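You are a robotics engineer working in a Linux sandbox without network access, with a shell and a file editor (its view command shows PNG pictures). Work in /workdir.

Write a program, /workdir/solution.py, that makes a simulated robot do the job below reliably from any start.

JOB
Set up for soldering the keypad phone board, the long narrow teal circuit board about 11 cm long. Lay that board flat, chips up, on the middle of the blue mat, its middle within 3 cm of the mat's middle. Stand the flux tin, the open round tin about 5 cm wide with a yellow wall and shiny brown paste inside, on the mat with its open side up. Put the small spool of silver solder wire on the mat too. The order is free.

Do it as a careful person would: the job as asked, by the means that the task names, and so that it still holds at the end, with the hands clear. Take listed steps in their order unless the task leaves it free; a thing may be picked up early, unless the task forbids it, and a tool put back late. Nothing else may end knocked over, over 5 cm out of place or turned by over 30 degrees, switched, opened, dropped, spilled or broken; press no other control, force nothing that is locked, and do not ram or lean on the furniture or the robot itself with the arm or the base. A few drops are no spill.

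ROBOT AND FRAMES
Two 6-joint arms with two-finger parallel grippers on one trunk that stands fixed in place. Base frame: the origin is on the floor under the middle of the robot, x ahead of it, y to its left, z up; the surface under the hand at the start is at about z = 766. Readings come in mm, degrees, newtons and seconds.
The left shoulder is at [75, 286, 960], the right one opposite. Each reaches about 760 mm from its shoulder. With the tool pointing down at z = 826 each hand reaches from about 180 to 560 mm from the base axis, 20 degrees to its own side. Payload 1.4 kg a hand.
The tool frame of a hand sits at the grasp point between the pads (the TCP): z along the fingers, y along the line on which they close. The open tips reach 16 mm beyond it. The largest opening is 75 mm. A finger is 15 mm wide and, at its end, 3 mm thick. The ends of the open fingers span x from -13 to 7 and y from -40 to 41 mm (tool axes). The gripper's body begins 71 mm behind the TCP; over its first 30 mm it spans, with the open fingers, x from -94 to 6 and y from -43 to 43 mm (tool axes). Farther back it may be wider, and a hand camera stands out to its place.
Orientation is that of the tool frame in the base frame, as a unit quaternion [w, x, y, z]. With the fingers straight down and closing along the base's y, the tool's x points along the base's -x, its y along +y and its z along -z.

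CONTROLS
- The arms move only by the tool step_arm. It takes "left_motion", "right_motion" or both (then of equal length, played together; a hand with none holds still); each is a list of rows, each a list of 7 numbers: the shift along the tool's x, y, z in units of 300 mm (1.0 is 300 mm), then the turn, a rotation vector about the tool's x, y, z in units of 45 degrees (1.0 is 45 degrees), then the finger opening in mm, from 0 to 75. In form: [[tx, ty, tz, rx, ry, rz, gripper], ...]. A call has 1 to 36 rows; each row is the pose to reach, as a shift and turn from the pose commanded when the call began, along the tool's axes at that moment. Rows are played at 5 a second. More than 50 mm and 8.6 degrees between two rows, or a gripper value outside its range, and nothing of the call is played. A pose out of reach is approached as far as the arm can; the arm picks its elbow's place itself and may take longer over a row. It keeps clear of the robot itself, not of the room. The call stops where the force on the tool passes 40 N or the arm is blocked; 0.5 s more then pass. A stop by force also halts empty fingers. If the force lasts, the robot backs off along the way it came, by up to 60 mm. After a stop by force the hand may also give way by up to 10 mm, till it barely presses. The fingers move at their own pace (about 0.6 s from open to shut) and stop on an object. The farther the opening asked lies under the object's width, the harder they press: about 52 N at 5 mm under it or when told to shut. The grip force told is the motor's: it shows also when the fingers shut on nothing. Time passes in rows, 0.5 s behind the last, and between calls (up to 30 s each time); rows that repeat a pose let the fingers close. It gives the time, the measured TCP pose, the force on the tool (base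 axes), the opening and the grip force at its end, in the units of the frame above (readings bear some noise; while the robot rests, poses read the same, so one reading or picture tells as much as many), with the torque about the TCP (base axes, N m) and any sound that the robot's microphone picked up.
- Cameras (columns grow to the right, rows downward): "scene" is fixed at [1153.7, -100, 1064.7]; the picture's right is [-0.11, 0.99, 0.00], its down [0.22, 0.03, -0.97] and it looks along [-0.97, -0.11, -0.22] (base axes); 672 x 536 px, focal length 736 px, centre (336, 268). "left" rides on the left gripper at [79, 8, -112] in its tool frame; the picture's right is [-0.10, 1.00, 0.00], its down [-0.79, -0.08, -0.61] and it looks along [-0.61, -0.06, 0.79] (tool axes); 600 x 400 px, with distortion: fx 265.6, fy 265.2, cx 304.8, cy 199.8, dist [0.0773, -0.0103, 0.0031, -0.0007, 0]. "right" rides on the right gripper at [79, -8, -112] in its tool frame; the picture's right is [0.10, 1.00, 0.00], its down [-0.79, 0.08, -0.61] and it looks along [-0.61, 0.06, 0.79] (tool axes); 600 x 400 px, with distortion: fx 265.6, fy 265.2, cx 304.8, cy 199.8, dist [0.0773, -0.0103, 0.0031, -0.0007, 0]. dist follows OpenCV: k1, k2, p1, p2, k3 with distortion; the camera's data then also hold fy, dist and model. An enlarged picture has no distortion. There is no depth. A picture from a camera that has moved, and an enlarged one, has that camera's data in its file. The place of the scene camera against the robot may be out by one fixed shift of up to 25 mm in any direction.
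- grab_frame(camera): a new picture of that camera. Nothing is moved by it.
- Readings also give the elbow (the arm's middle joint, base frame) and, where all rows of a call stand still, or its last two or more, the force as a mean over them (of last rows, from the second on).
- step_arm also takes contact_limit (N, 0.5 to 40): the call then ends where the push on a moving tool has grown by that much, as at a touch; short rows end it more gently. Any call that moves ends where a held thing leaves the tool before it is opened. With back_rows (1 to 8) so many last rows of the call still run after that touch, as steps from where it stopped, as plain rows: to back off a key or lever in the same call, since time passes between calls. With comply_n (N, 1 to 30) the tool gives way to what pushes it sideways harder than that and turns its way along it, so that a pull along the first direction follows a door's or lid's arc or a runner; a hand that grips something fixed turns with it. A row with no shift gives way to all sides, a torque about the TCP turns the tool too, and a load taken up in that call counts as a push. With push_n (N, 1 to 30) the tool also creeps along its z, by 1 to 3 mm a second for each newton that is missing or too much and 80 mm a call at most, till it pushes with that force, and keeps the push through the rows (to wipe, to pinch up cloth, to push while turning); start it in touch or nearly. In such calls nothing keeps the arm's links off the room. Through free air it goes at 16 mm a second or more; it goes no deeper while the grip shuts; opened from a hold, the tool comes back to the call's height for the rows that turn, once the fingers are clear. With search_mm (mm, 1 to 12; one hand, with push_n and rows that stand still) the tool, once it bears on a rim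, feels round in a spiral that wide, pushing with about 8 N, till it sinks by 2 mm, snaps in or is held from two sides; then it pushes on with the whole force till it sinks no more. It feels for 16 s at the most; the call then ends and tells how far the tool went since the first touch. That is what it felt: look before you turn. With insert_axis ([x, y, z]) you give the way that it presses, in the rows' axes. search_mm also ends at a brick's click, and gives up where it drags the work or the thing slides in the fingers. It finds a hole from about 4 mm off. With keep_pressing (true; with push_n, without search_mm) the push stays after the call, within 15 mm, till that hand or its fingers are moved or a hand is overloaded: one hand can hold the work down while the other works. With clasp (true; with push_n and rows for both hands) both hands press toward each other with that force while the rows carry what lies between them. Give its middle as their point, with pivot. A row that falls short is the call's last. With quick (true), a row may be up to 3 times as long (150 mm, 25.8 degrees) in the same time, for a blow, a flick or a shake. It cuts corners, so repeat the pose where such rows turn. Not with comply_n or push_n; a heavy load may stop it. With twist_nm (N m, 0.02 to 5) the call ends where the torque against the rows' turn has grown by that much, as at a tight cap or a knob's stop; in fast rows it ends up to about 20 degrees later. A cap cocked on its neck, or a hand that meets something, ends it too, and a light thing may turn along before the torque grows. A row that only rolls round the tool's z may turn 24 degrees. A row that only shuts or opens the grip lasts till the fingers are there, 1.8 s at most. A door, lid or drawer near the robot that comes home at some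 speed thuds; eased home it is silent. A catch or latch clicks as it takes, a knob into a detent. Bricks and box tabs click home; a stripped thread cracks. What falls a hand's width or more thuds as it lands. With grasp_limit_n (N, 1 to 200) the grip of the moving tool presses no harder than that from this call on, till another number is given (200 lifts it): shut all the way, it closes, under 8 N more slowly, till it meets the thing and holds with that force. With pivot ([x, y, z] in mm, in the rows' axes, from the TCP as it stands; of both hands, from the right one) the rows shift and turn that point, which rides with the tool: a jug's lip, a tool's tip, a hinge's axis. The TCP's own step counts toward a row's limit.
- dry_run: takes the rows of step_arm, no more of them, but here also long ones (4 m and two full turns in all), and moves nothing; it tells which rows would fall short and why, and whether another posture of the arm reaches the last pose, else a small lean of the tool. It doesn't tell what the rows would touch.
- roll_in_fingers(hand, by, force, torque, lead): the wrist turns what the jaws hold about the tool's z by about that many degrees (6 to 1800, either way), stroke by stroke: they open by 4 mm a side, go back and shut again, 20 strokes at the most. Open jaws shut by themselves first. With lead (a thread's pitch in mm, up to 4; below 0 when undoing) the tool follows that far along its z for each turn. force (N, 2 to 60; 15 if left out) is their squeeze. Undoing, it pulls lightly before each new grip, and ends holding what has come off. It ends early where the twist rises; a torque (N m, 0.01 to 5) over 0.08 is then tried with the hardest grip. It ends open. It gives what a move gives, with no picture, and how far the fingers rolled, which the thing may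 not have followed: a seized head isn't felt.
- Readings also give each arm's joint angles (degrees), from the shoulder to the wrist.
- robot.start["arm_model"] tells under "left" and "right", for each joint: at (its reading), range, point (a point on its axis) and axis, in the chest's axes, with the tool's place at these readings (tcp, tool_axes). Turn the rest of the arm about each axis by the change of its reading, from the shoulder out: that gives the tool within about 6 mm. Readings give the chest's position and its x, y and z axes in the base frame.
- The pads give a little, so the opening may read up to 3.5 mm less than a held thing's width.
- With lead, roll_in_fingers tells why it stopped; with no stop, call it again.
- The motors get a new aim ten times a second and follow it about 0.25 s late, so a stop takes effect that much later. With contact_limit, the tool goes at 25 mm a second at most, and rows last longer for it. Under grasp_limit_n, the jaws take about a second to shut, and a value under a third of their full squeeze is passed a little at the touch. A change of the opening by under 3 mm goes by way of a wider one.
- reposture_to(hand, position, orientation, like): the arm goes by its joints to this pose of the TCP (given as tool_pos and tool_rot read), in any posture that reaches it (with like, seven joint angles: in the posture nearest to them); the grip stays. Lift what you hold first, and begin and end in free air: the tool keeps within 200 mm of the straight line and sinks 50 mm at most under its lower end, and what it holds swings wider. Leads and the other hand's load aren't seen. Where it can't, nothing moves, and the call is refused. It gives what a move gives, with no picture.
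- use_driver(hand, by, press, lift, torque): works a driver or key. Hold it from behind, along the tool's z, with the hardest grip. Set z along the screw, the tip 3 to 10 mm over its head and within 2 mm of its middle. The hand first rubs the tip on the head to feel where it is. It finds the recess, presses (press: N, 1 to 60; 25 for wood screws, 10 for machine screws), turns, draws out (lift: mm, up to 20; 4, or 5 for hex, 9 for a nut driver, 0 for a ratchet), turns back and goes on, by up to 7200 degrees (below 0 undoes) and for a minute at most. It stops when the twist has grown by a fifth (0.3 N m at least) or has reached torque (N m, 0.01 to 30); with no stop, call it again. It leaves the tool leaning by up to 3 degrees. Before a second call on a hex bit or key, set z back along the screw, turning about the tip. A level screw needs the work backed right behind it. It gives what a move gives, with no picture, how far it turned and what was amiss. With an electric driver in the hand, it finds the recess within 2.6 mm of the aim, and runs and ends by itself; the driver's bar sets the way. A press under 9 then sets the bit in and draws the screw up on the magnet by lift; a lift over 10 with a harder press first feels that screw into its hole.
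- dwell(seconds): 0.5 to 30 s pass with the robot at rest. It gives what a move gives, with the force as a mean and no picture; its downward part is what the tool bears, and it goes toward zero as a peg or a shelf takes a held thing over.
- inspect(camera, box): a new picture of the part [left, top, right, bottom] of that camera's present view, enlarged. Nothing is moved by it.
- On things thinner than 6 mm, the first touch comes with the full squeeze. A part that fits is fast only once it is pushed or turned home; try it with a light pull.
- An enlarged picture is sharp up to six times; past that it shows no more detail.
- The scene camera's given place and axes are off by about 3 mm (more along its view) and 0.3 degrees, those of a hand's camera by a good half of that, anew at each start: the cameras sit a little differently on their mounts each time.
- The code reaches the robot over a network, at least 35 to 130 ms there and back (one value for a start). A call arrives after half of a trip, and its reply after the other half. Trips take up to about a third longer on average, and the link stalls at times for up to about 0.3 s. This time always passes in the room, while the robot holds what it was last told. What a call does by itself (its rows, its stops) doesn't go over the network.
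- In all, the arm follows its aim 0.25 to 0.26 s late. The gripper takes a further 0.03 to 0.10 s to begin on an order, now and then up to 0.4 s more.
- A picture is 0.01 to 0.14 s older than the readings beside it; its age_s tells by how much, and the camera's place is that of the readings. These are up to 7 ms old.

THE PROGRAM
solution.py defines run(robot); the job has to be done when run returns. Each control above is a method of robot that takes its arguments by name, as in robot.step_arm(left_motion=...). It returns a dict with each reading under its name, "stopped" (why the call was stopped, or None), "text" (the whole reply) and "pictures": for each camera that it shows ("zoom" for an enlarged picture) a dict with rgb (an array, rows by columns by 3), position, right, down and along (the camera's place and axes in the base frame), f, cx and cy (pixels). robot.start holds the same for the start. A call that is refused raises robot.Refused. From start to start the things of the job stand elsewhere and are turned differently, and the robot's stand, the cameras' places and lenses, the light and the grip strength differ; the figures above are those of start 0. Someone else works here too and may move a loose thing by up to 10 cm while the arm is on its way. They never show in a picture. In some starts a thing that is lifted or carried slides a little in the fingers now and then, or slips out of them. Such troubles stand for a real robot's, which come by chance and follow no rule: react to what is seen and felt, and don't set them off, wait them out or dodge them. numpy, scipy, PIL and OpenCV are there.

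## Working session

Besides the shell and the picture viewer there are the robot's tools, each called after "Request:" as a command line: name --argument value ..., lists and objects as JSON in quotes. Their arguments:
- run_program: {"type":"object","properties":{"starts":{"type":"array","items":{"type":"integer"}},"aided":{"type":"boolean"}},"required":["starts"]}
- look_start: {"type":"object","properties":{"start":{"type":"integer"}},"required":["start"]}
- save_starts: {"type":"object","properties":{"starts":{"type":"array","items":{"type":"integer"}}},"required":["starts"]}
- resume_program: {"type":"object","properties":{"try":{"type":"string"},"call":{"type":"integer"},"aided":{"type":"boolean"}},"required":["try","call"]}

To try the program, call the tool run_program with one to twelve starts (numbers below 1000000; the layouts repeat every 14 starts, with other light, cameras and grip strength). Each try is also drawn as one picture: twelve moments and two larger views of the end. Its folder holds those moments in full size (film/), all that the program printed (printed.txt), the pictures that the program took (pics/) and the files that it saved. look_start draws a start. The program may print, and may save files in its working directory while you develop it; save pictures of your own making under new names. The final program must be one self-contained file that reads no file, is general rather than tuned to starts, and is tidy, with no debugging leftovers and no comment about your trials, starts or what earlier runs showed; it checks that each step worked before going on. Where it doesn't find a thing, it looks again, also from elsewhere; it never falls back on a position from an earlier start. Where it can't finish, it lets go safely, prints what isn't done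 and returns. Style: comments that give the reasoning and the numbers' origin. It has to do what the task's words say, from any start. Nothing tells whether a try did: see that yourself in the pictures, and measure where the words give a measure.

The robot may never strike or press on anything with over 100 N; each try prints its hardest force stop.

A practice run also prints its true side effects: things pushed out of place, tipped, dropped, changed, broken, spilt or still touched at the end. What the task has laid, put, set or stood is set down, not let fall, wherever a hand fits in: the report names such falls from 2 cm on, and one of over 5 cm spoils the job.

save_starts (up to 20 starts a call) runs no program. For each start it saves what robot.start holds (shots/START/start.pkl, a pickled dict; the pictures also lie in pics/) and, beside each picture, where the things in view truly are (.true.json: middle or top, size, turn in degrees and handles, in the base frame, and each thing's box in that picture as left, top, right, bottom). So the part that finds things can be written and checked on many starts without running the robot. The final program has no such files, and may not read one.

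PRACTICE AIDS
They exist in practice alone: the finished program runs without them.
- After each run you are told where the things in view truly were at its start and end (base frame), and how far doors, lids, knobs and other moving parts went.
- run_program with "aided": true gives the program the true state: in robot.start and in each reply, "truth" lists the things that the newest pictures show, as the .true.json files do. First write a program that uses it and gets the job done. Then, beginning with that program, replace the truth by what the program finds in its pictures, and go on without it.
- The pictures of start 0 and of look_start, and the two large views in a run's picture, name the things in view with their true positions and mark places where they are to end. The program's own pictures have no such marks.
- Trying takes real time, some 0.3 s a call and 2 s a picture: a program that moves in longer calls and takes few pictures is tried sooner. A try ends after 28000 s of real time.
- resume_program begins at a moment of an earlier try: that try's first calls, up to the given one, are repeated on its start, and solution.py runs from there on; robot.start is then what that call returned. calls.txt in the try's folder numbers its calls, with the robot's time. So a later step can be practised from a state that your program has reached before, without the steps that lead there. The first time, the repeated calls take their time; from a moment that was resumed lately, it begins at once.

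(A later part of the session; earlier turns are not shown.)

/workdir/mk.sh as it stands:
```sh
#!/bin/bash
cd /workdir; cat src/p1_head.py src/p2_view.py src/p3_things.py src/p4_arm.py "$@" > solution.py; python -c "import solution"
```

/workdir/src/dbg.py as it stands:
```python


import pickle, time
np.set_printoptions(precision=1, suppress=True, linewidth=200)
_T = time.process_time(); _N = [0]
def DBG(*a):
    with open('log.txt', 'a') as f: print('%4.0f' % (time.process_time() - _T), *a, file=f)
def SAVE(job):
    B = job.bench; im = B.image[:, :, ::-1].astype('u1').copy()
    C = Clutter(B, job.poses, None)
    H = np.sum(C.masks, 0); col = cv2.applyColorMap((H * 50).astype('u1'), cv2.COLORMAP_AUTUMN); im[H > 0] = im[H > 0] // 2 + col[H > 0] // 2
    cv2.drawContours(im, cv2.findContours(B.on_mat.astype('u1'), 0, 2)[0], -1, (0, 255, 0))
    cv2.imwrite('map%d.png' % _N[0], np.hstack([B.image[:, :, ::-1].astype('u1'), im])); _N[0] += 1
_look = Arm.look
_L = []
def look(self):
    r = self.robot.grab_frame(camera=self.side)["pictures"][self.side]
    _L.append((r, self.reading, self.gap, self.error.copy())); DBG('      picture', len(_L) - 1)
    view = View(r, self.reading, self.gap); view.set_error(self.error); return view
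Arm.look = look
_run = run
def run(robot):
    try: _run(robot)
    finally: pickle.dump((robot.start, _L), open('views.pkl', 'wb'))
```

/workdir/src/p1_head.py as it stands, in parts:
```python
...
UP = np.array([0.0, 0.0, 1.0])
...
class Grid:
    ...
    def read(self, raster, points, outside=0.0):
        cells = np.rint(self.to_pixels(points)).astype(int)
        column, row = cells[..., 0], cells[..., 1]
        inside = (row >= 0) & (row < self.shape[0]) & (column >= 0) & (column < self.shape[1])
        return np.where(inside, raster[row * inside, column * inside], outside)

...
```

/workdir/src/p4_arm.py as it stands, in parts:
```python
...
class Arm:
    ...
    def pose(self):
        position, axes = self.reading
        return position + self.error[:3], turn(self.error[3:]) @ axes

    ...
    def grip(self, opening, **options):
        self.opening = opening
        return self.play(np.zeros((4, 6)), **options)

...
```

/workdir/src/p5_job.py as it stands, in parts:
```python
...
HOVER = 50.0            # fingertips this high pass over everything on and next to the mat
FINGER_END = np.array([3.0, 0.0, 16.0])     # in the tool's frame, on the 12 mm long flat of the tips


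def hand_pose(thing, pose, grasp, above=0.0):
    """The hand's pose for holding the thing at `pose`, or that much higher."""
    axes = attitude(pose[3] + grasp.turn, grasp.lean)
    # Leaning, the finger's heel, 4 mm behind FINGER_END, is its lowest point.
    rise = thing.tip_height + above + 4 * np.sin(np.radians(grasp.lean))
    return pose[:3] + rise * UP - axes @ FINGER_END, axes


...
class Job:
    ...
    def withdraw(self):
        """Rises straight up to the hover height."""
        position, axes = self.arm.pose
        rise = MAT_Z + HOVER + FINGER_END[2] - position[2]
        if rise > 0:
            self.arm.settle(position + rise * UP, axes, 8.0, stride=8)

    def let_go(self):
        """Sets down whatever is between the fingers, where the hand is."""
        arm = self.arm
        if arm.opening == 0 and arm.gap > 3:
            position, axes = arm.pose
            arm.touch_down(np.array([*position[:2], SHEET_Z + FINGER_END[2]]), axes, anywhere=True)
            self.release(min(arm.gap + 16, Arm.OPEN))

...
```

```bash
cd /workdir/runs/005_start0; grep -v picture log.txt | cut -c1-190 | awk '/survey/{s=1} s' | grep -v 'gap 7[45]' | head -170; python -c "
import cv2,numpy as np,glob
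I=[cv2.imread(f) for f in sorted(glob.glob('map*.png'))]
cv2.imwrite('/workdir/view/a.png',np.vstack([I[0][60:460],I[-2][60:460],I[-1][60:460]]))"
```

```text
  23 survey [ 453.3 -183.1] [-7.4  2.5  0.   1.6 -2.7 -1.2] [array([446.2, -83.7, 771. ,   0. ]), array([350.7,  12.3, 766.5,   0. ]), array([415.9,  25. , 766. ,  90. ])]
  24 plan keypad phone board (array([446.2, -83.7, 771. ,   0. ]), Grasp(turn=0, lean=0, opening=59.0), array([ 453.4, -181. ,  770. ,   70. ]), np.float64(11.0), np.float64(11.9968986511230
  24       play 9 [-99.7  22.2 107.9   1.5   2.    3.5] -> [447.3 -81.4 847. ] F [-5.5 -3.  -0.5] gap 58.8  
  24       play 3 [-2.2 -2.1 11.   0.7  0.6  0.4] -> [449.7 -83.7 834.8] F [-4.2 -1.6  0.2] gap 58.8  
  24   look True (79, 101) [-7.2  1.6 -0.5  1.6 -2.8 -1.1] [446.6 -83.7 770.    0. ] 0.73
  24       play 4 [-1.5  1.9 37.2  0.   0.1  0.2] -> [452.2 -82.8 798.9] F [-2.2 -1.9  0.6] gap 58.8  
  24       play 3 [ 2.6 -0.8  2.   0.1  0.3  0.1] -> [448.3 -84.4 793.2] F [ 0.9 -0.5  0.3] gap 58.8  
  24       play 3 [-1.1  0.6 -3.9 -0.2 -0.2  0. ] -> [447.9 -84.9 793.6] F [-3.3 -1.6 -1. ] gap 58.8  
  24       play 3 [-1.5  1.1 -3.5 -0.2 -0.4 -0.1] -> [450.1 -84.3 795.9] F [-3.6 -0.7 -0.3] gap 58.8  
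  24   look True (52, 60) [-6.6  1.1 -1.   1.6 -2.9 -1.1] [446.6 -83.7 770.    0. ] 0.72
  24       play 4 [ 0.8  1.3  5.4 -0.1  0.  -0.1] -> [450.7 -83.2 795.3] F [-4.6 -2.4  0.4] gap 58.8  
  24       play 4 [ 0.9 -0.4  5.4 -0.1  0.2 -0.2] -> [451.  -83.7 789.5] F [1.3 1.2 0.5] gap 58.8  
  24       play 5 [ 1.1  0.2  6.   0.1  0.4 -0.3] -> [450.2 -83.5 786.1] F [-2.1 -0.3  1.4] gap 58.8  
  24    down 0.1 1.4
  24       play 5 [ 0.4 -0.1  6.   0.2  0.5  0. ] -> [450.5 -83.5 785.2] F [-1.6 -0.6  3.3] gap 58.9  
  24    down -0.8 3.3
  24       play 4 [0. 0. 0. 0. 0. 0.] -> [450.6 -82.6 785.3] F [-4.8 -2.8  2.9] gap 37.0  
  24       play 5 [  1.6  -1.4 -11.6   0.2   0.2   0. ] -> [447.8 -84.6 786.5] F [-2.5 -1.  -1.4] gap 36.6  
  24       play 5 [ -1.2   0.5 -10.6  -0.1  -0.5   0. ] -> [446.5 -85.3 790.3] F [-1.4 -0.1 -1.5] gap 36.6  
  24       play 4 [-2.6  1.3 -7.  -0.3 -1.1 -0.1] -> [448.7 -84.5 794.1] F [ 3.9  1.7 -1.6] gap 36.6  
  24       play 3 [-0.8  0.7 -2.9 -0.2 -0.4  0. ] -> [450.5 -83.  800.9] F [-6.7 -3.6 -1. ] gap 36.6  
  24       play 3 [ 0.7 -0.6  4.   0.2  0.4  0.1] -> [450.9 -82.9 800.9] F [1.7 1.7 0.5] gap 36.6  
  24       play 9 [  0.3 -16.3   4.3   0.2   0.5 -11.6] -> [449.9 -97.8 795.7] F [ 3.1  1.4 -0.3] gap 36.6  
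  24       play 9 [  2.1 -17.1  -0.8  -0.3  -0.1 -11.8] -> [ 450.9 -116.6  794. ] F [ 1.9  2.2 -0.2] gap 36.6  
  24       play 9 [  4.6 -13.4  -2.6  -0.1  -0.7 -11.5] -> [ 453.  -131.   795.7] F [ 4.2  2.3 -1.6] gap 36.6  
  24       play 9 [  8.9 -12.6  -0.8  -0.    0.  -11.8] -> [ 454.  -145.4  797.3] F [ 4.4  3.1 -0.8] gap 36.6  
  24       play 9 [ 12.5 -11.2   0.8  -0.2   0.1 -11.7] -> [ 453.  -162.2  797.6] F [ 6.2  3.1 -1. ] gap 36.6  
  24       play 9 [ 13.   -9.4   1.    0.1  -0.2 -11.6] -> [ 454.3 -177.6  797. ] F [ 1.7  0.4 -1.6] gap 36.6  
  25   over (42, 59) [-9.6 -3.3 -0.3  1.4 -2.7 -1.1]
  25       play 5 [-4.9 -1.9  7.5  0.3 -0.3 -0. ] -> [ 454.9 -179.6  797.3] F [-2.8 -2.   0.2] gap 36.6  
  25       play 4 [-1.4  0.8  7.3 -0.5  0.3 -0. ] -> [ 456.1 -178.   790.8] F [-4.  -2.4  1.7] gap 36.6  
  25       play 5 [ 0.5  1.4  6.1 -0.5  0.4  0.1] -> [ 454.5 -178.8  785.5] F [-3.8 -2.  -0.1] gap 36.6  
  25    down -0.5 -0.1
  25       play 5 [-0.8  0.1  6.   0.   0.   0.1] -> [ 454.4 -178.2  785.1] F [-5.4 -2.   2.8] gap 36.7  
  25    down -0.9 2.8
  25       play 3 [ 0.2  0.2 -5.   0.  -0.  -0. ] -> [ 454.4 -178.1  785.3] F [-3.7 -2.4  0.8] gap 36.6  
  25       play 4 [0. 0. 0. 0. 0. 0.] -> [ 459.2 -178.7  785.6] F [-1.2 -0.9  1.2] gap 58.7  
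  25       play 9 [  2.    0.9 -50.3   0.   -0.   -0. ] -> [ 454.2 -180.4  823. ] F [ 0.7 -0.2 -2.3] gap 58.7  
  25       play 5 [ -2.4  -3.6 -13.3   1.8  -1.1   0. ] -> [ 459.  -177.2  837. ] F [ 1.4  0.5 -1.4] gap 58.7  
  31    fit keypad phone board [ 456.1 -185.8  770.5   70.5] 0.63 True
  31    fit flux tin [351.2  12.6 766.    0. ] 0.92 True
  31    fit solder spool [416.1  24.7 766.5  90. ] 0.48 True
  31 survey [ 453.7 -183.2] [-5.7  1.7 -0.4  1.5 -2.6 -1.4] [array([ 456.1, -185.8,  770.5,   70.5]), array([351.2,  12.6, 766. ,   0. ]), array([416.1,  24.7, 766.5,  90. ])]
  32 plan keypad phone board None
  33 plan flux tin (array([351.2,  12.6, 766. ,   0. ]), Grasp(turn=30, lean=9, opening=68.0), array([424.3, -62.1, 770. ,   0. ]), np.float64(11.0), np.float64(9.590700149536133))
  33       play 11 [ 12.1 144.5 108.1  -1.4  -9.6 -26. ] -> [353.2  13.3 845.1] F [ 0.4 -0.8  1.1] gap 68.0  
  33       play 3 [ 2.8  0.3  9.4  0.3  0.8 -0.4] -> [351.8  12.4 836.6] F [-0.9 -1.6  0.7] gap 68.0  
  33   look True (81, 99) [-9.1  1.6 -0.2  2.2 -2.  -1.5] [351.2  12.6 766.    0. ] 0.94
  33       play 4 [ 0.7 -1.3 34.   0.9 -0.  -0.3] -> [352.2  12.7 801.3] F [0.1 0.3 1.3] gap 68.0  
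  34   look True (59, 65) [-9.1  1.4 -0.3  2.3 -2.1 -1.4] [351.2  12.6 766.    0. ] 0.94
  34       play 6 [ 2.1  0.9 15.7 -0.1  0.3  0.4] -> [352.5  13.3 786.2] F [-0.2  0.1  1.3] gap 68.0  
  34       play 4 [0. 0. 0. 0. 0. 0.] -> [352.   13.  785.3] F [-2.1 -2.3  1.1] gap 44.6  
  34       play 6 [ -1.2  -0.2 -15.   -0.2   0.1   0.4] -> [348.8   9.4 789.4] F [-0.3 -0.6 -1.5] gap 44.6  
  34       play 5 [ -5.    1.2 -10.6  -0.4  -1.4   0.1] -> [350.7  12.1 796.9] F [ 1.7  1.7 -2.1] gap 44.6  
  34       play 3 [-1.5  0.1 -3.3 -0.1 -0.4 -0. ] -> [351.9  12.8 800.4] F [ 0.6  0.2 -2.5] gap 44.6  
  34       play 6 [ -5.6 -25.3   1.    0.    0.   -0. ] -> [369.7  -4.1 803.5] F [-3.6 -2.6  0.9] gap 21.7 stopped in row 6 (right hand): the held thing left the tool; the commanded pose is 
  34       play 4 [ 0.7  0.1  5.9  0.   0.  -0. ] -> [370.9  -2.8 801.9] F [-1.  -0.3  1.3] gap 0.1  
  34    down 19.9 1.3
  34       play 5 [ 2.4 -0.4  5.7  0.2  0.5 -0. ] -> [370.2  -3.2 798.8] F [-0.9 -0.3  1.6] gap 0.1  
  34    down 16.8 1.6
  34       play 5 [ 1.6 -0.4  5.9  0.2  0.5 -0. ] -> [367.7  -5.1 790. ] F [-3.6 -2.4  0.8] gap 0.1  
  34    down 8.0 0.8
  34       play 5 [-1.6 -0.1  6.2 -0.1 -0.6  0. ] -> [368.2  -5.  789.6] F [-4.2 -2.   3.9] gap 0.1  
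  34    down 7.6 3.9
  34       play 5 [-1.1  0.1  6.1  0.  -0.6  0. ] -> [368.5  -5.  789.2] F [-0.9  0.   6.6] gap 0.1  
  34    down 7.2 6.6
  34       play 3 [-0.5 -0.1 -5.  -0.  -0.   0. ] -> [368.6  -5.  789.4] F [-2.5 -1.1  5.3] gap 0.1  
  34       play 4 [0. 0. 0. 0. 0. 0.] -> [368.1  -4.8 790.3] F [-1.7 -0.8  0. ] gap 15.8  
  34       play 8 [ -4.5  -0.9 -45.4  -0.   -0.    0. ] -> [366.9  -6.9 815.5] F [ 0.7  0.6 -1.9] gap 15.8  
  34       play 5 [ -4.    0.7 -20.2  -0.1  -0.4   0.1] -> [369.2  -5.  836.8] F [ 0.2  0.4 -1.1] gap 15.8  
  40    fit keypad phone board [ 456.1 -185.4  770.5   70.5] 0.63 True
  41    fit flux tin [368.8  -1.5 766.    0. ] 0.85 True
  41    fit solder spool [415.7  24.7 766.5  90. ] 0.45 True
  41 survey [ 453.7 -183.1] [-6.1  1.5 -1.   1.5 -2.7 -1.1] [array([ 456.1, -185.4,  770.5,   70.5]), array([368.8,  -1.5, 766. ,   0. ]), array([415.7,  24.7, 766.5,  90. ])]
  41 plan keypad phone board None
  43 plan solder spool (array([415.7,  24.7, 766.5,  90. ]), Grasp(turn=0, lean=9, opening=61.0), array([448.7, -62.2, 770. ,  90. ]), np.float64(11.0), np.float64(1.0))
  44 plan flux tin (array([368.8,  -1.5, 766. ,   0. ]), Grasp(turn=15, lean=9, opening=68.0), array([430.7, -62.2, 770. ,   0. ]), np.float64(11.0), np.float64(5.0))
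  44       play 10 [ -5.9 136.6 102.4  -1.5  -9.4 -10.1] -> [371.4  -1.3 847.6] F [-0.2 -0.5  0.6] gap 68.4  
  44       play 3 [ 3.6  0.5 11.9  0.8  1.1  0.4] -> [369.6  -2.6 832.8] F [-1.9 -2.8  0.7] gap 68.4  
  44   look True (50, 60) [-8.1  1.6  0.4  2.1 -2.  -1.1] [368.8  -0.7 766.    0. ] 0.91
  44       play 4 [ 1.   1.9 31.3  0.4 -0.7 -0.5] -> [370.3   0.9 805.7] F [0.  0.6 2.1] gap 68.4  
  44       play 3 [ 1.7 -1.1  2.6  0.4  0.3 -0.2] -> [369.2  -1.  800.8] F [-1.9 -1.6  1.2] gap 68.4  
  44       play 3 [-0.5  0.3 -2.1 -0.3 -0.1  0. ] -> [368.4  -1.4 800.9] F [-0.9 -2.6 -0.1] gap 68.4  
  44       play 3 [-1.3  0.5 -1.9 -0.3 -0.2 -0.1] -> [368.9  -1.  801.2] F [0.8 0.1 0.5] gap 68.4  
  45   look True (30, 37) [-8.   1.  -0.5  2.  -2.1 -1.2] [368.8  -1.1 766.    0. ] 0.88
  45       play 6 [ 1.3  0.9 14.9 -0.2  0.  -0. ] -> [370.9   0.9 789.4] F [0.3 0.  0.6] gap 68.4  
  45       play 4 [ 2.6 -1.3  3.8  0.   0.5  0.1] -> [369.4  -0.7 785.5] F [ 0.5 -0.8  2.2] gap 68.4  
  45       play 4 [0. 0. 0. 0. 0. 0.] -> [369.   -0.3 785.7] F [2.1 2.  2.9] gap 45.7  
  45       play 5 [ -1.7  -1.1 -14.5   0.1   0.1   0.1] -> [369.   -0.9 786.8] F [-1.2  1.4 -2.5] gap 45.7  
  45       play 5 [ -1.7  -0.5 -13.4   0.1  -0.2   0.1] -> [364.5  -4.5 799.2] F [ 0.1  0.6 -2.3] gap 45.7  
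  45       play 4 [-5.7  2.  -0.8 -0.4 -1.5  0.1] -> [368.5  -1.7 802.1] F [ 1.2  0.7 -1.9] gap 45.7  
  45       play 6 [-14.7 -24.8   4.   -0.1  -0.4   0.1] -> [388.6 -21.5 802.6] F [-1.4 -0.3 -0.2] gap 45.7  
  45       play 6 [-15.1 -25.4   4.7  -0.3  -0.1  -0. ] -> [415.4 -39.5 808.9] F [-3.2 -2.2 -0.6] gap 45.7  
  45       play 6 [ -7.7 -25.8  10.2   0.1   1.5  -0.4] -> [431.9 -62.2 801.9] F [-4.5 -3.1  0.6] gap 45.7  
  45   over (35, 44) [-8.   1.3  1.3  1.9 -2.5 -0.9]
  45       play 5 [ 2.   0.4 10.1 -0.2  0.9  0.4] -> [431.1 -61.2 792.1] F [-3.7 -1.6  1. ] gap 45.7  
  45       play 5 [ 0.8 -0.7  5.9  0.  -0.2  0.6] -> [431.  -61.8 790.3] F [-1.1  0.1  3.4] gap 45.7  
  45    down 0.9 3.4
  45       play 3 [-0.5 -0.1 -5.  -0.  -0.   0. ] -> [431.  -61.8 790.5] F [-0.5  0.   0. ] gap 45.7  
  45       play 4 [0. 0. 0. 0. 0. 0.] -> [431.1 -61.9 790.5] F [-4.4 -2.  -0.3] gap 67.4  
  45       play 8 [ -4.7  -0.9 -45.3  -0.   -0.    0. ] -> [428.1 -64.2 824.1] F [ 0.4  0.8 -2.1] gap 67.4  
  45       play 4 [ -4.5   1.  -11.7  -0.4  -1.3   0. ] -> [432.6 -61.4 837.9] F [ 4.   2.8 -1.3] gap 67.4  
  53    fit keypad phone board [ 456.8 -186.1  770.5   70.5] 0.63 True
  53    fit flux tin [431.5 -65.2 770.    0. ] 0.86 True
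  53    fit solder spool [416.3  25.1 766.   90. ] 0.46 True
  53 survey [ 454.4 -184.1] [-6.2  1.5 -0.2  1.4 -2.7 -1.2] [array([ 456.8, -186.1,  770.5,   70.5]), array([431.5, -65.2, 770. ,   0. ]), array([416.3,  25.1, 766. ,  90. ])]
  54 plan keypad phone board None
  55 plan solder spool (array([416.3,  25.1, 766. ,  90. ]), Grasp(turn=0, lean=9, opening=61.0), array([358.7, -71.1, 770. ,  90. ]), np.float64(11.0), np.float64(13.0))
  55       play 19 [-52.6 156.6  97.7  -6.8  -7.8 -85.6] -> [418.3  25.2 848.5] F [ 0.  -0.3 -0.1] gap 60.9  
  55       play 3 [ 1.2  1.7 10.6 -1.1  0.6  0.1] -> [416.6  25.  837.8] F [-2.8 -2.3  0.2] gap 60.9  
  55   look True (16, 21) [-7.6 -3.4 -0.5  2.3 -2.1 -1.3] [416.3  25.1 766.   90. ] 0.48
  55       play 3 [-3.1 -2.  18.1  0.5  0.8 -0.3] -> [416.6  25.4 820.3] F [ 0.2 -0.1  1.1] gap 60.9  
  55   look True (13, 20) [-7.1 -3.2 -0.8  2.  -1.8 -1.1] [416.3  25.1 766.   90. ] 0.49
  55       play 9 [ 4.3 -0.4 31.9  0.6  0.4  0.3] -> [416.1  27.2 790.2] F [ 0.6 -0.8  1.1] gap 60.9  
  56       play 3 [ 2.  -0.2  2.1  0.3  0.1  0.6] -> [414.3  25.5 784.5] F [-1.3 -0.9  1. ] gap 60.9  
  56       play 3 [-0.3 -1.9 -3.4  0.1 -0.5 -0. ] -> [415.6  24.4 784.8] F [-3.  -2.6  0. ] gap 60.9  
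  56       play 3 [-1.4 -0.6 -3.   0.1 -0.4 -0.3] -> [415.4  24.7 784.9] F [-1.6 -1.5 -0.5] gap 60.9  
  56       play 3 [-1.1 -0.8 -2.9  0.1 -0.3 -0.3] -> [416.3  25.8 786.8] F [-2.7 -2.2 -0.5] gap 60.9  
  56       play 4 [0. 0. 0. 0. 0. 0.] -> [416.1  25.7 785.6] F [4.7 4.8 0.4] gap 38.3  
  56       play 6 [ -2.    0.4 -17.2   0.1   0.1  -0. ] -> [414.6  24.2 797.9] F [ 1.4  1.8 -1.1] gap 38.3  
  56       play 4 [-1.8 -1.5 -4.9  0.6 -0.4  0. ] -> [415.9  25.3 801.8] F [ 0.   1.1 -2. ] gap 38.3  
  56       play 6 [23.3 14.5 -3.4  0.1  0.  -0. ] -> [402.2   3.6 804.6] F [ 4.1  4.4 -2. ] gap 38.3  
  56       play 7 [26.  15.1 -1.   0.1  0.  -0. ] -> [387.4 -22.1 804.2] F [ 4.2  4.1 -2.2] gap 38.3  
  56       play 6 [24.3 14.6 -1.3 -0.3  0.  -0.1] -> [374.6 -47.  802.2] F [ 4.1  4.4 -0.6] gap 38.3  
  56       play 6 [23.1 16.4 -2.9 -0.  -0.3  0.2] -> [358.5 -71.3 803.6] F [ 3.4  4.2 -2. ] gap 38.3  
  56   over (31, 33) [-10.2  -3.2   0.5   1.7  -2.   -1. ]
  56       play 5 [ 0.5 -3.6  8.9 -0.2 -0.4  0.1] -> [359.8 -69.5 803.7] F [-2.  -1.   1.6] gap 38.3  
  56       play 5 [ 2.2  1.   7.6 -0.9  0.6  0.2] -> [358.9 -71.2 795.6] F [-2.1 -0.5  0.7] gap 38.3  
  56       play 5 [ 0.2  0.   6.  -0.   0.2 -0.1] -> [358.7 -70.5 789.4] F [-0.8 -0.2  0.6] gap 38.3  
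  56    down -2.5 0.6
  56       play 5 [ 0.9 -0.2  5.9  0.2  0.1  0. ] -> [359.3 -69.8 788.6] F [-1.2 -2.   3.2] gap 38.3  
  56    down -3.3 3.2
  56       play 3 [-0.6  0.2 -5.   0.  -0.  -0. ] -> [359.5 -70.1 788.8] F [-0.9 -1.2  0.8] gap 38.3  
  56       play 4 [0. 0. 0. 0. 0. 0.] -> [360.2 -69.3 788.9] F [-1.2  0.3  1.4] gap 60.7  
  56       play 8 [ -6.2   1.5 -46.6   0.   -0.   -0. ] -> [357.2 -72.  826.8] F [ 0.3  0.1 -1.6] gap 60.7  
  56       play 4 [-3.8 -2.6 -8.9  0.7 -0.7 -0.2] -> [360.4 -68.9 837.4] F [ 1.5  1.5 -2.3] gap 60.7  
  62    fit keypad phone board [ 456.4 -185.7  770.5   70.5] 0.63 True
  62    fit flux tin [431.4 -64.2 769.5   0. ] 0.85 True
  62    fit solder spool [362.9 -72.2 771.   90. ] 0.51 True
  62 survey [ 454.1 -183.5] [-6.2  1.8  0.2  1.6 -2.6 -1.1] [array([ 456.4, -185.7,  770.5,   70.5]), array([431.4, -64.2, 769.5,   0. ]), array([362.9, -72.2, 771. ,  90. ])]
  63 plan keypad phone board None
  63 plan solder spool None
  63 plan flux tin None
```

View /workdir/view/a.png

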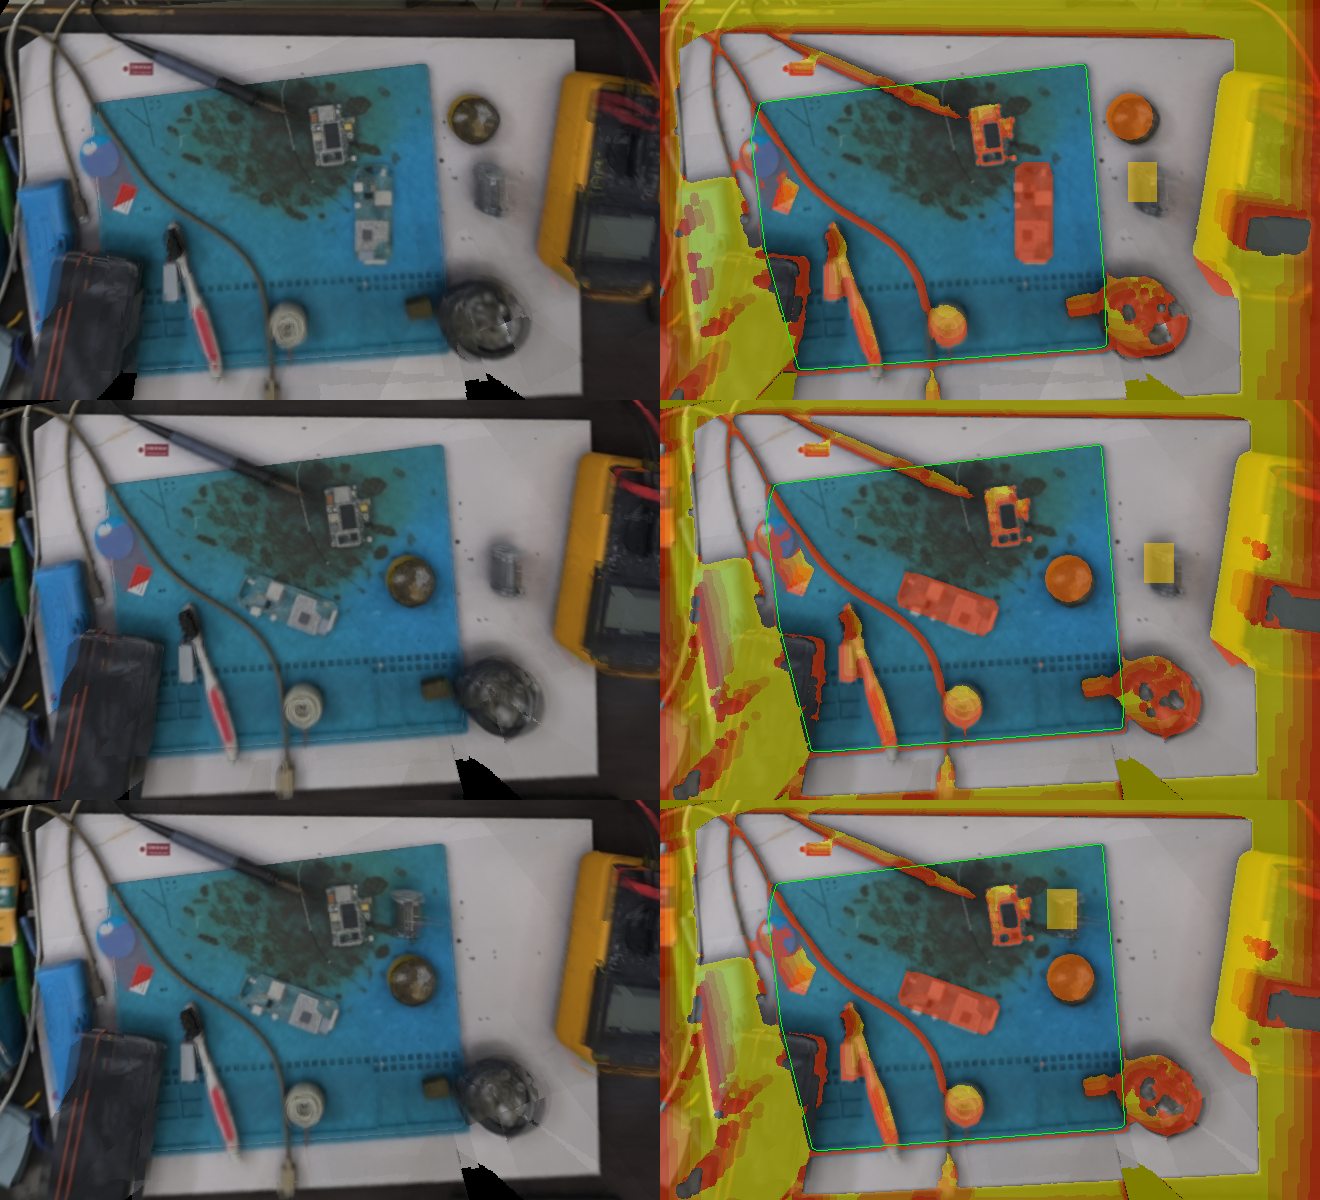

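```bash
cd /workdir; python - <<'E'
p='src/p5_job.py'; s=open(p).read()
s=s.replace('''FINGER_END = np.array([3.0, 0.0, 16.0])     # in the tool's frame, on the 12 mm long flat of the tips
''','''TIPS = 16.0             # the fingertips' reach beyond the TCP
''').replace('''    # Leaning, the finger's heel, 4 mm behind FINGER_END, is its lowest point.
    rise = thing.tip_height + above + 4 * np.sin(np.radians(grasp.lean))
    return pose[:3] + rise * UP - axes @ FINGER_END, axes
''','''    # Leaning, the finger's heel, 7 mm behind the tool's axis, is its lowest point.
    rise = thing.tip_height + above + 7 * np.sin(np.radians(grasp.lean))
    return pose[:3] + rise * UP - TIPS * axes[:, 2], axes
''').replace("FINGER_END[2]","TIPS")
s=s.replace('''        arm = self.arm
        if arm.opening == 0 and arm.gap > 3:
''','''        arm = self.arm
        # Fingers that have just lost a thing are still closing; only at rest do they tell.
        arm.grip(arm.opening)
        if arm.opening == 0 and arm.gap > 3:
''')
open(p,'w').write(s)
E
./mk.sh src/p5_job.py src/dbg.py
```

```text
(no output)
```

Request:
run_program --starts '[1,2,3,5,6,11]'

```text
start 1: the program ran to its end; ended at 242 s after 136 calls; force stops 0; side effects: none; picture: runs/006_start1/film.png
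truly, at the start (base frame, mm): keypad phone board middle [451.0, -28.0, 771.0], turned -90.0 degrees; soldering mat middle [464.0, -128.0, 768.0], turned -83.0 degrees; flux tin middle [335.0, 54.0, 772.0], turned 128.0 degrees; solder spool middle [419.0, 93.0, 781.0], turned -90.0 degrees; hot air wand middle [332.0, 231.0, 902.0], turned -96.0 degrees; red test plug middle [331.0, 182.0, 811.0], turned -99.0 degrees; black test plug middle [321.0, 192.0, 805.0], turned -99.0 degrees; meter max button middle [408.0, 162.0, 802.0], slid to -0.0 (shut 0.0, open 2.0); meter range dial middle [374.0, 193.0, 802.0], turned to -0.0 degrees (shut -120.0, open 120.0); multimeter middle [407.0, 186.0, 781.0], turned -99.0 degrees; meter hold button middle [416.0, 213.0, 798.0], slid to -0.0 (shut 0.0, open 2.0); soldering iron middle [317.0, -187.0, 776.0], turned -23.0 degrees; iron temperature knob middle [301.0, 312.0, 849.0], turned to 0.0 degrees (shut -120.0, open 120.0); sim holder middle [350.0, -76.0, 772.0], turned -83.0 degrees; phone main board middle [372.0, -67.0, 771.0], turned -83.0 degrees; shield can middle [374.0, -84.0, 772.0], turned -83.0 degrees
truly, at the end (base frame, mm): keypad phone board middle [454.0, -124.0, 771.0], turned -80.0 degrees; soldering mat middle [464.0, -128.0, 768.0], turned -83.0 degrees; flux tin middle [359.0, -11.0, 776.0], turned 128.0 degrees; solder spool middle [452.0, 4.0, 784.0], turned -90.0 degrees; shield can middle [374.0, -84.0, 772.0], turned -83.0 degrees; phone main board middle [372.0, -68.0, 771.0], turned -83.0 degrees; sim holder middle [350.0, -76.0, 772.0], turned -83.0 degrees; hot air wand middle [332.0, 231.0, 902.0], turned -96.0 degrees; iron temperature knob middle [301.0, 312.0, 849.0], turned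 to 0.0 degrees (shut -120.0, open 120.0); soldering iron middle [316.0, -187.0, 776.0], turned -23.0 degrees; iron switch middle [304.0, 311.0, 801.0], slid to -0.0 (shut 0.0, open 12.0); desoldering braid reel middle [567.0, -112.0, 775.0], turned -90.0 degrees; brass heat sink middle [540.0, 16.0, 774.0], turned -90.0 degrees; cleaning toothbrush middle [535.0, -204.0, 777.0], turned -73.0 degrees; dirty usb cable middle [404.0, -267.0, 771.0]; contact eraser middle [516.0, -227.0, 773.0], turned -90.0 degrees
truly, parts that move: meter max button slides from 0 (shut) to 2 (open) mm: -0 at the start, -0 to -0 on the way, -0 at the end; meter range dial turns from -120 (shut) to 120 (open) degrees: -0 at the start, -0 to -0 on the way, -0 at the end; meter hold button slides from 0 (shut) to 2 (open) mm: -0 at the start, -0 to -0 on the way, -0 at the end; iron temperature knob turns from -120 (shut) to 120 (open) degrees: 0 at the start, 0 to 0 on the way, 0 at the end; iron switch slides from 0 (shut) to 12 (open) mm: -0 at the start, -0 to -0 on the way, -0 at the end; uv torch button slides from 0 (shut) to 2 (open) mm: -0 at the start, -0 to -0 on the way, -0 at the end; air flow knob turns from -120 (shut) to 120 (open) degrees: -120 at the start, -120 to -120 on the way, -120 at the end; hot air switch slides from 0 (shut) to 12 (open) mm: -0 at the start, -0 to -0 on the way, -0 at the end
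Done: the board lies on the mat's middle; the tin and the spool are on the mat.

start 2: the program ran to its end; ended at 292 s after 170 calls; force stops 0; side effects: none; picture: runs/006_start2/film.png
truly, at the start (base frame, mm): keypad phone board middle [451.0, -28.0, 771.0], turned -90.0 degrees; soldering mat middle [464.0, -128.0, 768.0], turned -83.0 degrees; flux tin middle [331.0, 69.0, 772.0], turned 167.0 degrees; solder spool middle [419.0, 93.0, 781.0], turned -90.0 degrees; hot air wand middle [332.0, 231.0, 902.0], turned -96.0 degrees; red test plug middle [331.0, 182.0, 811.0], turned -99.0 degrees; black test plug middle [321.0, 192.0, 805.0], turned -99.0 degrees; meter range dial middle [374.0, 193.0, 802.0], turned to -0.0 degrees (shut -120.0, open 120.0); meter max button middle [408.0, 162.0, 802.0], slid to -0.0 (shut 0.0, open 2.0); iron temperature knob middle [301.0, 312.0, 849.0], turned to 0.0 degrees (shut -120.0, open 120.0); meter hold button middle [416.0, 213.0, 798.0], slid to -0.0 (shut 0.0, open 2.0); multimeter middle [407.0, 186.0, 781.0], turned -99.0 degrees; soldering iron middle [317.0, -187.0, 776.0], turned -23.0 degrees; iron switch middle [304.0, 311.0, 801.0], slid to -0.0 (shut 0.0, open 12.0); sim holder middle [350.0, -76.0, 772.0], turned -83.0 degrees; shield can middle [374.0, -84.0, 772.0], turned -83.0 degrees
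truly, at the end (base frame, mm): keypad phone board middle [456.0, -124.0, 771.0], turned -80.0 degrees; soldering mat middle [464.0, -128.0, 768.0], turned -83.0 degrees; flux tin middle [356.0, -12.0, 776.0], turned 166.0 degrees; solder spool middle [524.0, -49.0, 779.0], turned -89.0 degrees; shield can middle [374.0, -84.0, 772.0], turned -83.0 degrees; phone main board middle [372.0, -67.0, 771.0], turned -83.0 degrees; sim holder middle [350.0, -76.0, 772.0], turned -83.0 degrees; hot air wand middle [332.0, 231.0, 902.0], turned -96.0 degrees; iron temperature knob middle [301.0, 312.0, 849.0], turned to 0.0 degrees (shut -120.0, open 120.0); air flow knob middle [298.0, 362.0, 849.0], turned to -120.0 degrees (shut -120.0, open 120.0); soldering iron middle [317.0, -187.0, 776.0], turned -23.0 degrees; iron switch middle [304.0, 311.0, 801.0], slid to -0.0 (shut 0.0, open 12.0); hot air switch middle [301.0, 355.0, 801.0], slid to -0.0 (shut 0.0, open 12.0); desoldering braid reel middle [567.0, -112.0, 775.0], turned -90.0 degrees; brass heat sink middle [540.0, 16.0, 774.0], turned -90.0 degrees; dirty usb cable middle [404.0, -267.0, 771.0]
truly, parts that move: meter range dial turns from -120 (shut) to 120 (open) degrees: -0 at the start, -0 to -0 on the way, -0 at the end; meter max button slides from 0 (shut) to 2 (open) mm: -0 at the start, -0 to -0 on the way, -0 at the end; iron temperature knob turns from -120 (shut) to 120 (open) degrees: 0 at the start, 0 to 0 on the way, 0 at the end; meter hold button slides from 0 (shut) to 2 (open) mm: -0 at the start, -0 to -0 on the way, -0 at the end; iron switch slides from 0 (shut) to 12 (open) mm: -0 at the start, -0 to -0 on the way, -0 at the end; air flow knob turns from -120 (shut) to 120 (open) degrees: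 -120 at the start, -120 to -120 on the way, -120 at the end; hot air switch slides from 0 (shut) to 12 (open) mm: -0 at the start, -0 to -0 on the way, -0 at the end; uv torch button slides from 0 (shut) to 2 (open) mm: -0 at the start, -0 to -0 on the way, -0 at the end
The keypad phone board has to be tried again: the fingers are 0 mm apart, not its 37.
Done: the board lies on the mat's middle; the tin and the spool are on the mat.

start 3: the program ran to its end; ended at 298 s after 178 calls; force stops 0; side effects: none; picture: runs/006_start3/film.png
truly, at the start (base frame, mm): keypad phone board middle [501.0, -78.0, 771.0], turned -90.0 degrees; soldering mat middle [514.0, -178.0, 768.0], turned -83.0 degrees; flux tin middle [389.0, 26.0, 772.0], turned 112.0 degrees; solder spool middle [469.0, 43.0, 781.0], turned -90.0 degrees; hot air wand middle [382.0, 181.0, 902.0], turned -96.0 degrees; soldering iron middle [367.0, -237.0, 776.0], turned -23.0 degrees; sim holder middle [400.0, -126.0, 772.0], turned -83.0 degrees; shield can middle [424.0, -134.0, 772.0], turned -83.0 degrees; phone main board middle [422.0, -118.0, 771.0], turned -83.0 degrees; red test plug middle [380.0, 132.0, 811.0], turned -99.0 degrees; black test plug middle [371.0, 142.0, 805.0], turned -99.0 degrees; iron temperature knob middle [351.0, 262.0, 849.0], turned to 0.0 degrees (shut -120.0, open 120.0); dirty usb cable middle [453.0, -317.0, 771.0]; meter range dial middle [424.0, 143.0, 802.0], turned to -0.0 degrees (shut -120.0, open 120.0); round opening pick middle [445.0, -350.0, 770.0], turned -90.0 degrees; red backing film middle [465.0, -340.0, 770.0], turned -90.0 degrees
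truly, at the end (base frame, mm): keypad phone board middle [506.0, -176.0, 771.0], turned -70.0 degrees; soldering mat middle [514.0, -178.0, 768.0], turned -83.0 degrees; flux tin middle [402.0, -63.0, 776.0], turned 142.0 degrees; solder spool middle [440.0, -215.0, 779.0], turned -118.0 degrees; shield can middle [424.0, -134.0, 772.0], turned -83.0 degrees; phone main board middle [422.0, -118.0, 771.0], turned -83.0 degrees; sim holder middle [400.0, -126.0, 772.0], turned -83.0 degrees; soldering iron middle [366.0, -237.0, 776.0], turned -23.0 degrees; air flow knob middle [348.0, 312.0, 849.0], turned to -120.0 degrees (shut -120.0, open 120.0); hot air temperature knob middle [343.0, 362.0, 849.0], turned to -120.0 degrees (shut -120.0, open 120.0); iron temperature knob middle [351.0, 262.0, 849.0], turned to 0.0 degrees (shut -120.0, open 120.0); desoldering braid reel middle [617.0, -162.0, 775.0], turned -90.0 degrees; brass heat sink middle [590.0, -34.0, 774.0], turned -90.0 degrees; dirty usb cable middle [453.0, -317.0, 771.0]; cleaning toothbrush middle [585.0, -254.0, 777.0], turned -73.0 degrees; hot air wand middle [382.0, 181.0, 902.0], turned -96.0 degrees
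truly, parts that move: iron temperature knob turns from -120 (shut) to 120 (open) degrees: 0 at the start, 0 to 0 on the way, 0 at the end; meter range dial turns from -120 (shut) to 120 (open) degrees: -0 at the start, -0 to -0 on the way, -0 at the end; air flow knob turns from -120 (shut) to 120 (open) degrees: -120 at the start, -120 to -120 on the way, -120 at the end; hot air temperature knob turns from -120 (shut) to 120 (open) degrees: -120 at the start, -120 to -120 on the way, -120 at the end; hot air switch slides from 0 (shut) to 12 (open) mm: -0 at the start, -0 to -0 on the way, -0 at the end; iron switch slides from 0 (shut) to 12 (open) mm: -0 at the start, -0 to -0 on the way, -0 at the end; uv torch button slides from 0 (shut) to 2 (open) mm: -0 at the start, -0 to -0 on the way, -0 at the end; meter max button slides from 0 (shut) to 2 (open) mm: -0 at the start, -0 to -0 on the way, -0 at the end
The keypad phone board has to be tried again: the hand is held up 5 mm short of its aim.
Done: the board lies on the mat's middle; the tin and the spool are on the mat.

start 5: the program ran to its end; ended at 175 s after 99 calls; force stops 0; side effects: none; picture: runs/006_start5/film.png
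truly, at the start (base frame, mm): keypad phone board middle [501.0, -28.0, 771.0], turned -90.0 degrees; soldering mat middle [514.0, -128.0, 768.0], turned -83.0 degrees; flux tin middle [375.0, 81.0, 772.0], turned 171.0 degrees; solder spool middle [452.0, 92.0, 781.0], turned -173.0 degrees; hot air wand middle [382.0, 231.0, 902.0], turned -96.0 degrees; red test plug middle [381.0, 182.0, 811.0], turned -99.0 degrees; black test plug middle [371.0, 192.0, 805.0], turned -99.0 degrees; sim holder middle [400.0, -76.0, 772.0], turned -83.0 degrees; soldering iron middle [367.0, -187.0, 776.0], turned -23.0 degrees; shield can middle [424.0, -84.0, 772.0], turned -83.0 degrees; phone main board middle [422.0, -68.0, 771.0], turned -83.0 degrees; meter range dial middle [424.0, 193.0, 802.0], turned to -0.0 degrees (shut -120.0, open 120.0); iron temperature knob middle [351.0, 312.0, 849.0], turned to 0.0 degrees (shut -120.0, open 120.0); meter max button middle [458.0, 162.0, 802.0], slid to -0.0 (shut 0.0, open 2.0); meter hold button middle [466.0, 213.0, 798.0], slid to -0.0 (shut 0.0, open 2.0); multimeter middle [457.0, 186.0, 781.0], turned -99.0 degrees
truly, at the end (base frame, mm): keypad phone board middle [509.0, -125.0, 771.0], turned -70.0 degrees; soldering mat middle [514.0, -128.0, 768.0], turned -83.0 degrees; flux tin middle [375.0, 81.0, 772.0], turned 171.0 degrees; solder spool middle [452.0, 92.0, 781.0], turned -173.0 degrees; meter max button middle [458.0, 162.0, 802.0], slid to -0.0 (shut 0.0, open 2.0); multimeter middle [457.0, 186.0, 781.0], turned -99.0 degrees; meter range dial middle [424.0, 193.0, 802.0], turned to -0.0 degrees (shut -120.0, open 120.0); red test plug middle [381.0, 182.0, 811.0], turned -99.0 degrees; black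 test plug middle [371.0, 192.0, 805.0], turned -99.0 degrees; meter hold button middle [466.0, 213.0, 798.0], slid to -0.0 (shut 0.0, open 2.0); black test lead middle [415.0, 125.0, 661.0]; red test lead middle [426.0, 188.0, 680.0]; speaker driver middle [589.0, 67.0, 778.0], turned -90.0 degrees; phone main board middle [422.0, -68.0, 771.0], turned -83.0 degrees; brass heat sink middle [590.0, 16.0, 774.0], turned -90.0 degrees; sim holder middle [400.0, -76.0, 772.0], turned -83.0 degrees
truly, parts that move: meter range dial turns from -120 (shut) to 120 (open) degrees: -0 at the start, -0 to -0 on the way, -0 at the end; iron temperature knob turns from -120 (shut) to 120 (open) degrees: 0 at the start, 0 to 0 on the way, 0 at the end; meter max button slides from 0 (shut) to 2 (open) mm: -0 at the start, -0 to -0 on the way, -0 at the end; meter hold button slides from 0 (shut) to 2 (open) mm: -0 at the start, -0 to -0 on the way, -0 at the end; iron switch slides from 0 (shut) to 12 (open) mm: -0 at the start, -0 to -0 on the way, -0 at the end; air flow knob turns from -120 (shut) to 120 (open) degrees: -120 at the start, -120 to -120 on the way, -120 at the end; hot air temperature knob turns from -120 (shut) to 120 (open) degrees: -120 at the start, -120 to -120 on the way, -120 at the end; hot air switch slides from 0 (shut) to 12 (open) mm: -0 at the start, -0 to -0 on the way, -0 at the end
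The flux tin has to be tried again: the hand is held up 5 mm short of its aim.
The solder spool has to be tried again: the hand is held up 5 mm short of its aim.
Giving up: the hand cannot reach (430, 91, 836)
The hand could not get clear: the hand cannot reach (430, 91, 836)
Not done: the flux tin is not wholly on the mat.
Not done: the solder spool is not wholly on the mat.

start 6: the program ran to its end; ended at 330 s after 184 calls; force stops 0; side effects: none; picture: runs/006_start6/film.png
truly, at the start (base frame, mm): keypad phone board middle [501.0, -28.0, 771.0], turned -90.0 degrees; soldering mat middle [514.0, -128.0, 768.0], turned -83.0 degrees; flux tin middle [410.0, 69.0, 772.0], turned 87.0 degrees; solder spool middle [469.0, 93.0, 781.0], turned -90.0 degrees; hot air wand middle [382.0, 231.0, 902.0], turned -96.0 degrees; red test plug middle [381.0, 182.0, 811.0], turned -99.0 degrees; black test plug middle [371.0, 192.0, 805.0], turned -99.0 degrees; meter range dial middle [424.0, 193.0, 802.0], turned to -0.0 degrees (shut -120.0, open 120.0); meter max button middle [458.0, 162.0, 802.0], slid to -0.0 (shut 0.0, open 2.0); iron temperature knob middle [351.0, 312.0, 849.0], turned to 0.0 degrees (shut -120.0, open 120.0); soldering iron middle [367.0, -187.0, 776.0], turned -23.0 degrees; multimeter middle [457.0, 186.0, 781.0], turned -99.0 degrees; meter hold button middle [466.0, 213.0, 798.0], slid to -0.0 (shut 0.0, open 2.0); iron switch middle [354.0, 311.0, 801.0], slid to -0.0 (shut 0.0, open 12.0); sim holder middle [400.0, -76.0, 772.0], turned -83.0 degrees; shield can middle [424.0, -84.0, 772.0], turned -83.0 degrees
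truly, at the end (base frame, mm): keypad phone board middle [504.0, -127.0, 771.0], turned -70.0 degrees; soldering mat middle [514.0, -128.0, 768.0], turned -83.0 degrees; flux tin middle [411.0, -11.0, 776.0], turned -2.0 degrees; solder spool middle [440.0, -171.0, 784.0], turned -119.0 degrees; shield can middle [424.0, -84.0, 772.0], turned -83.0 degrees; phone main board middle [422.0, -68.0, 771.0], turned -83.0 degrees; sim holder middle [400.0, -76.0, 772.0], turned -83.0 degrees; soldering iron middle [366.0, -187.0, 776.0], turned -23.0 degrees; iron temperature knob middle [351.0, 312.0, 849.0], turned to 0.0 degrees (shut -120.0, open 120.0); air flow knob middle [348.0, 362.0, 849.0], turned to -120.0 degrees (shut -120.0, open 120.0); hot air wand middle [382.0, 231.0, 902.0], turned -96.0 degrees; desoldering braid reel middle [617.0, -112.0, 775.0], turned -90.0 degrees; brass heat sink middle [590.0, 16.0, 774.0], turned -90.0 degrees; cleaning toothbrush middle [585.0, -204.0, 777.0], turned -73.0 degrees; dirty usb cable middle [454.0, -267.0, 771.0]; speaker driver middle [589.0, 67.0, 778.0], turned -90.0 degrees
truly, parts that move: meter range dial turns from -120 (shut) to 120 (open) degrees: -0 at the start, -0 to -0 on the way, -0 at the end; meter max button slides from 0 (shut) to 2 (open) mm: -0 at the start, -0 to -0 on the way, -0 at the end; iron temperature knob turns from -120 (shut) to 120 (open) degrees: 0 at the start, 0 to 0 on the way, 0 at the end; meter hold button slides from 0 (shut) to 2 (open) mm: -0 at the start, -0 to -0 on the way, -0 at the end; iron switch slides from 0 (shut) to 12 (open) mm: -0 at the start, -0 to -0 on the way, -0 at the end; air flow knob turns from -120 (shut) to 120 (open) degrees: -120 at the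 start, -120 to -120 on the way, -120 at the end; hot air switch slides from 0 (shut) to 12 (open) mm: -0 at the start, -0 to -0 on the way, -0 at the end; uv torch button slides from 0 (shut) to 2 (open) mm: -0 at the start, -0 to -0 on the way, -0 at the end
The keypad phone board has to be tried again: the fingers are 0 mm apart, not its 37.
Done: the board lies on the mat's middle; the tin and the spool are on the mat.

start 11: the program ran to its end; ended at 239 s after 142 calls; force stops 0; side effects: none; picture: runs/006_start11/film.png
truly, at the start (base frame, mm): keypad phone board middle [451.0, -78.0, 771.0], turned -90.0 degrees; soldering mat middle [464.0, -178.0, 768.0], turned -83.0 degrees; flux tin middle [309.0, 7.0, 772.0], turned -25.0 degrees; solder spool middle [451.0, 32.0, 781.0], turned 174.0 degrees; hot air wand middle [332.0, 181.0, 902.0], turned -96.0 degrees; red test plug middle [330.0, 132.0, 811.0], turned -99.0 degrees; black test plug middle [321.0, 142.0, 805.0], turned -99.0 degrees; meter range dial middle [374.0, 143.0, 802.0], turned to -0.0 degrees (shut -120.0, open 120.0); meter max button middle [408.0, 112.0, 802.0], slid to -0.0 (shut 0.0, open 2.0); soldering iron middle [317.0, -237.0, 776.0], turned -23.0 degrees; iron temperature knob middle [301.0, 262.0, 849.0], turned to 0.0 degrees (shut -120.0, open 120.0); multimeter middle [407.0, 136.0, 781.0], turned -99.0 degrees; meter hold button middle [416.0, 163.0, 798.0], slid to -0.0 (shut 0.0, open 2.0); sim holder middle [350.0, -126.0, 772.0], turned -83.0 degrees; shield can middle [374.0, -134.0, 772.0], turned -83.0 degrees; dirty usb cable middle [403.0, -317.0, 771.0]
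truly, at the end (base frame, mm): keypad phone board middle [456.0, -178.0, 771.0], turned -80.0 degrees; soldering mat middle [464.0, -178.0, 768.0], turned -83.0 degrees; flux tin middle [360.0, -64.0, 776.0], turned 36.0 degrees; solder spool middle [475.0, -63.0, 779.0], turned 173.0 degrees; shield can middle [374.0, -134.0, 772.0], turned -83.0 degrees; phone main board middle [372.0, -117.0, 771.0], turned -83.0 degrees; sim holder middle [350.0, -126.0, 772.0], turned -83.0 degrees; air flow knob middle [298.0, 312.0, 849.0], turned to -120.0 degrees (shut -120.0, open 120.0); iron temperature knob middle [301.0, 262.0, 849.0], turned to 0.0 degrees (shut -120.0, open 120.0); hot air wand middle [332.0, 181.0, 902.0], turned -96.0 degrees; soldering iron middle [316.0, -237.0, 776.0], turned -23.0 degrees; hot air switch middle [301.0, 305.0, 801.0], slid to -0.0 (shut 0.0, open 12.0); iron switch middle [304.0, 261.0, 801.0], slid to -0.0 (shut 0.0, open 12.0); desoldering braid reel middle [567.0, -162.0, 775.0], turned -90.0 degrees; brass heat sink middle [540.0, -34.0, 774.0], turned -90.0 degrees; cleaning toothbrush middle [535.0, -254.0, 777.0], turned -73.0 degrees
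truly, parts that move: meter range dial turns from -120 (shut) to 120 (open) degrees: -0 at the start, -0 to -0 on the way, -0 at the end; meter max button slides from 0 (shut) to 2 (open) mm: -0 at the start, -0 to -0 on the way, -0 at the end; iron temperature knob turns from -120 (shut) to 120 (open) degrees: 0 at the start, 0 to 0 on the way, 0 at the end; meter hold button slides from 0 (shut) to 2 (open) mm: -0 at the start, -0 to -0 on the way, -0 at the end; air flow knob turns from -120 (shut) to 120 (open) degrees: -120 at the start, -120 to -120 on the way, -120 at the end; iron switch slides from 0 (shut) to 12 (open) mm: -0 at the start, -0 to -0 on the way, -0 at the end; hot air switch slides from 0 (shut) to 12 (open) mm: -0 at the start, -0 to -0 on the way, -0 at the end; uv torch button slides from 0 (shut) to 2 (open) mm: -0 at the start, -0 to -0 on the way, -0 at the end
Done: the board lies on the mat's middle; the tin and the spool are on the mat.
```

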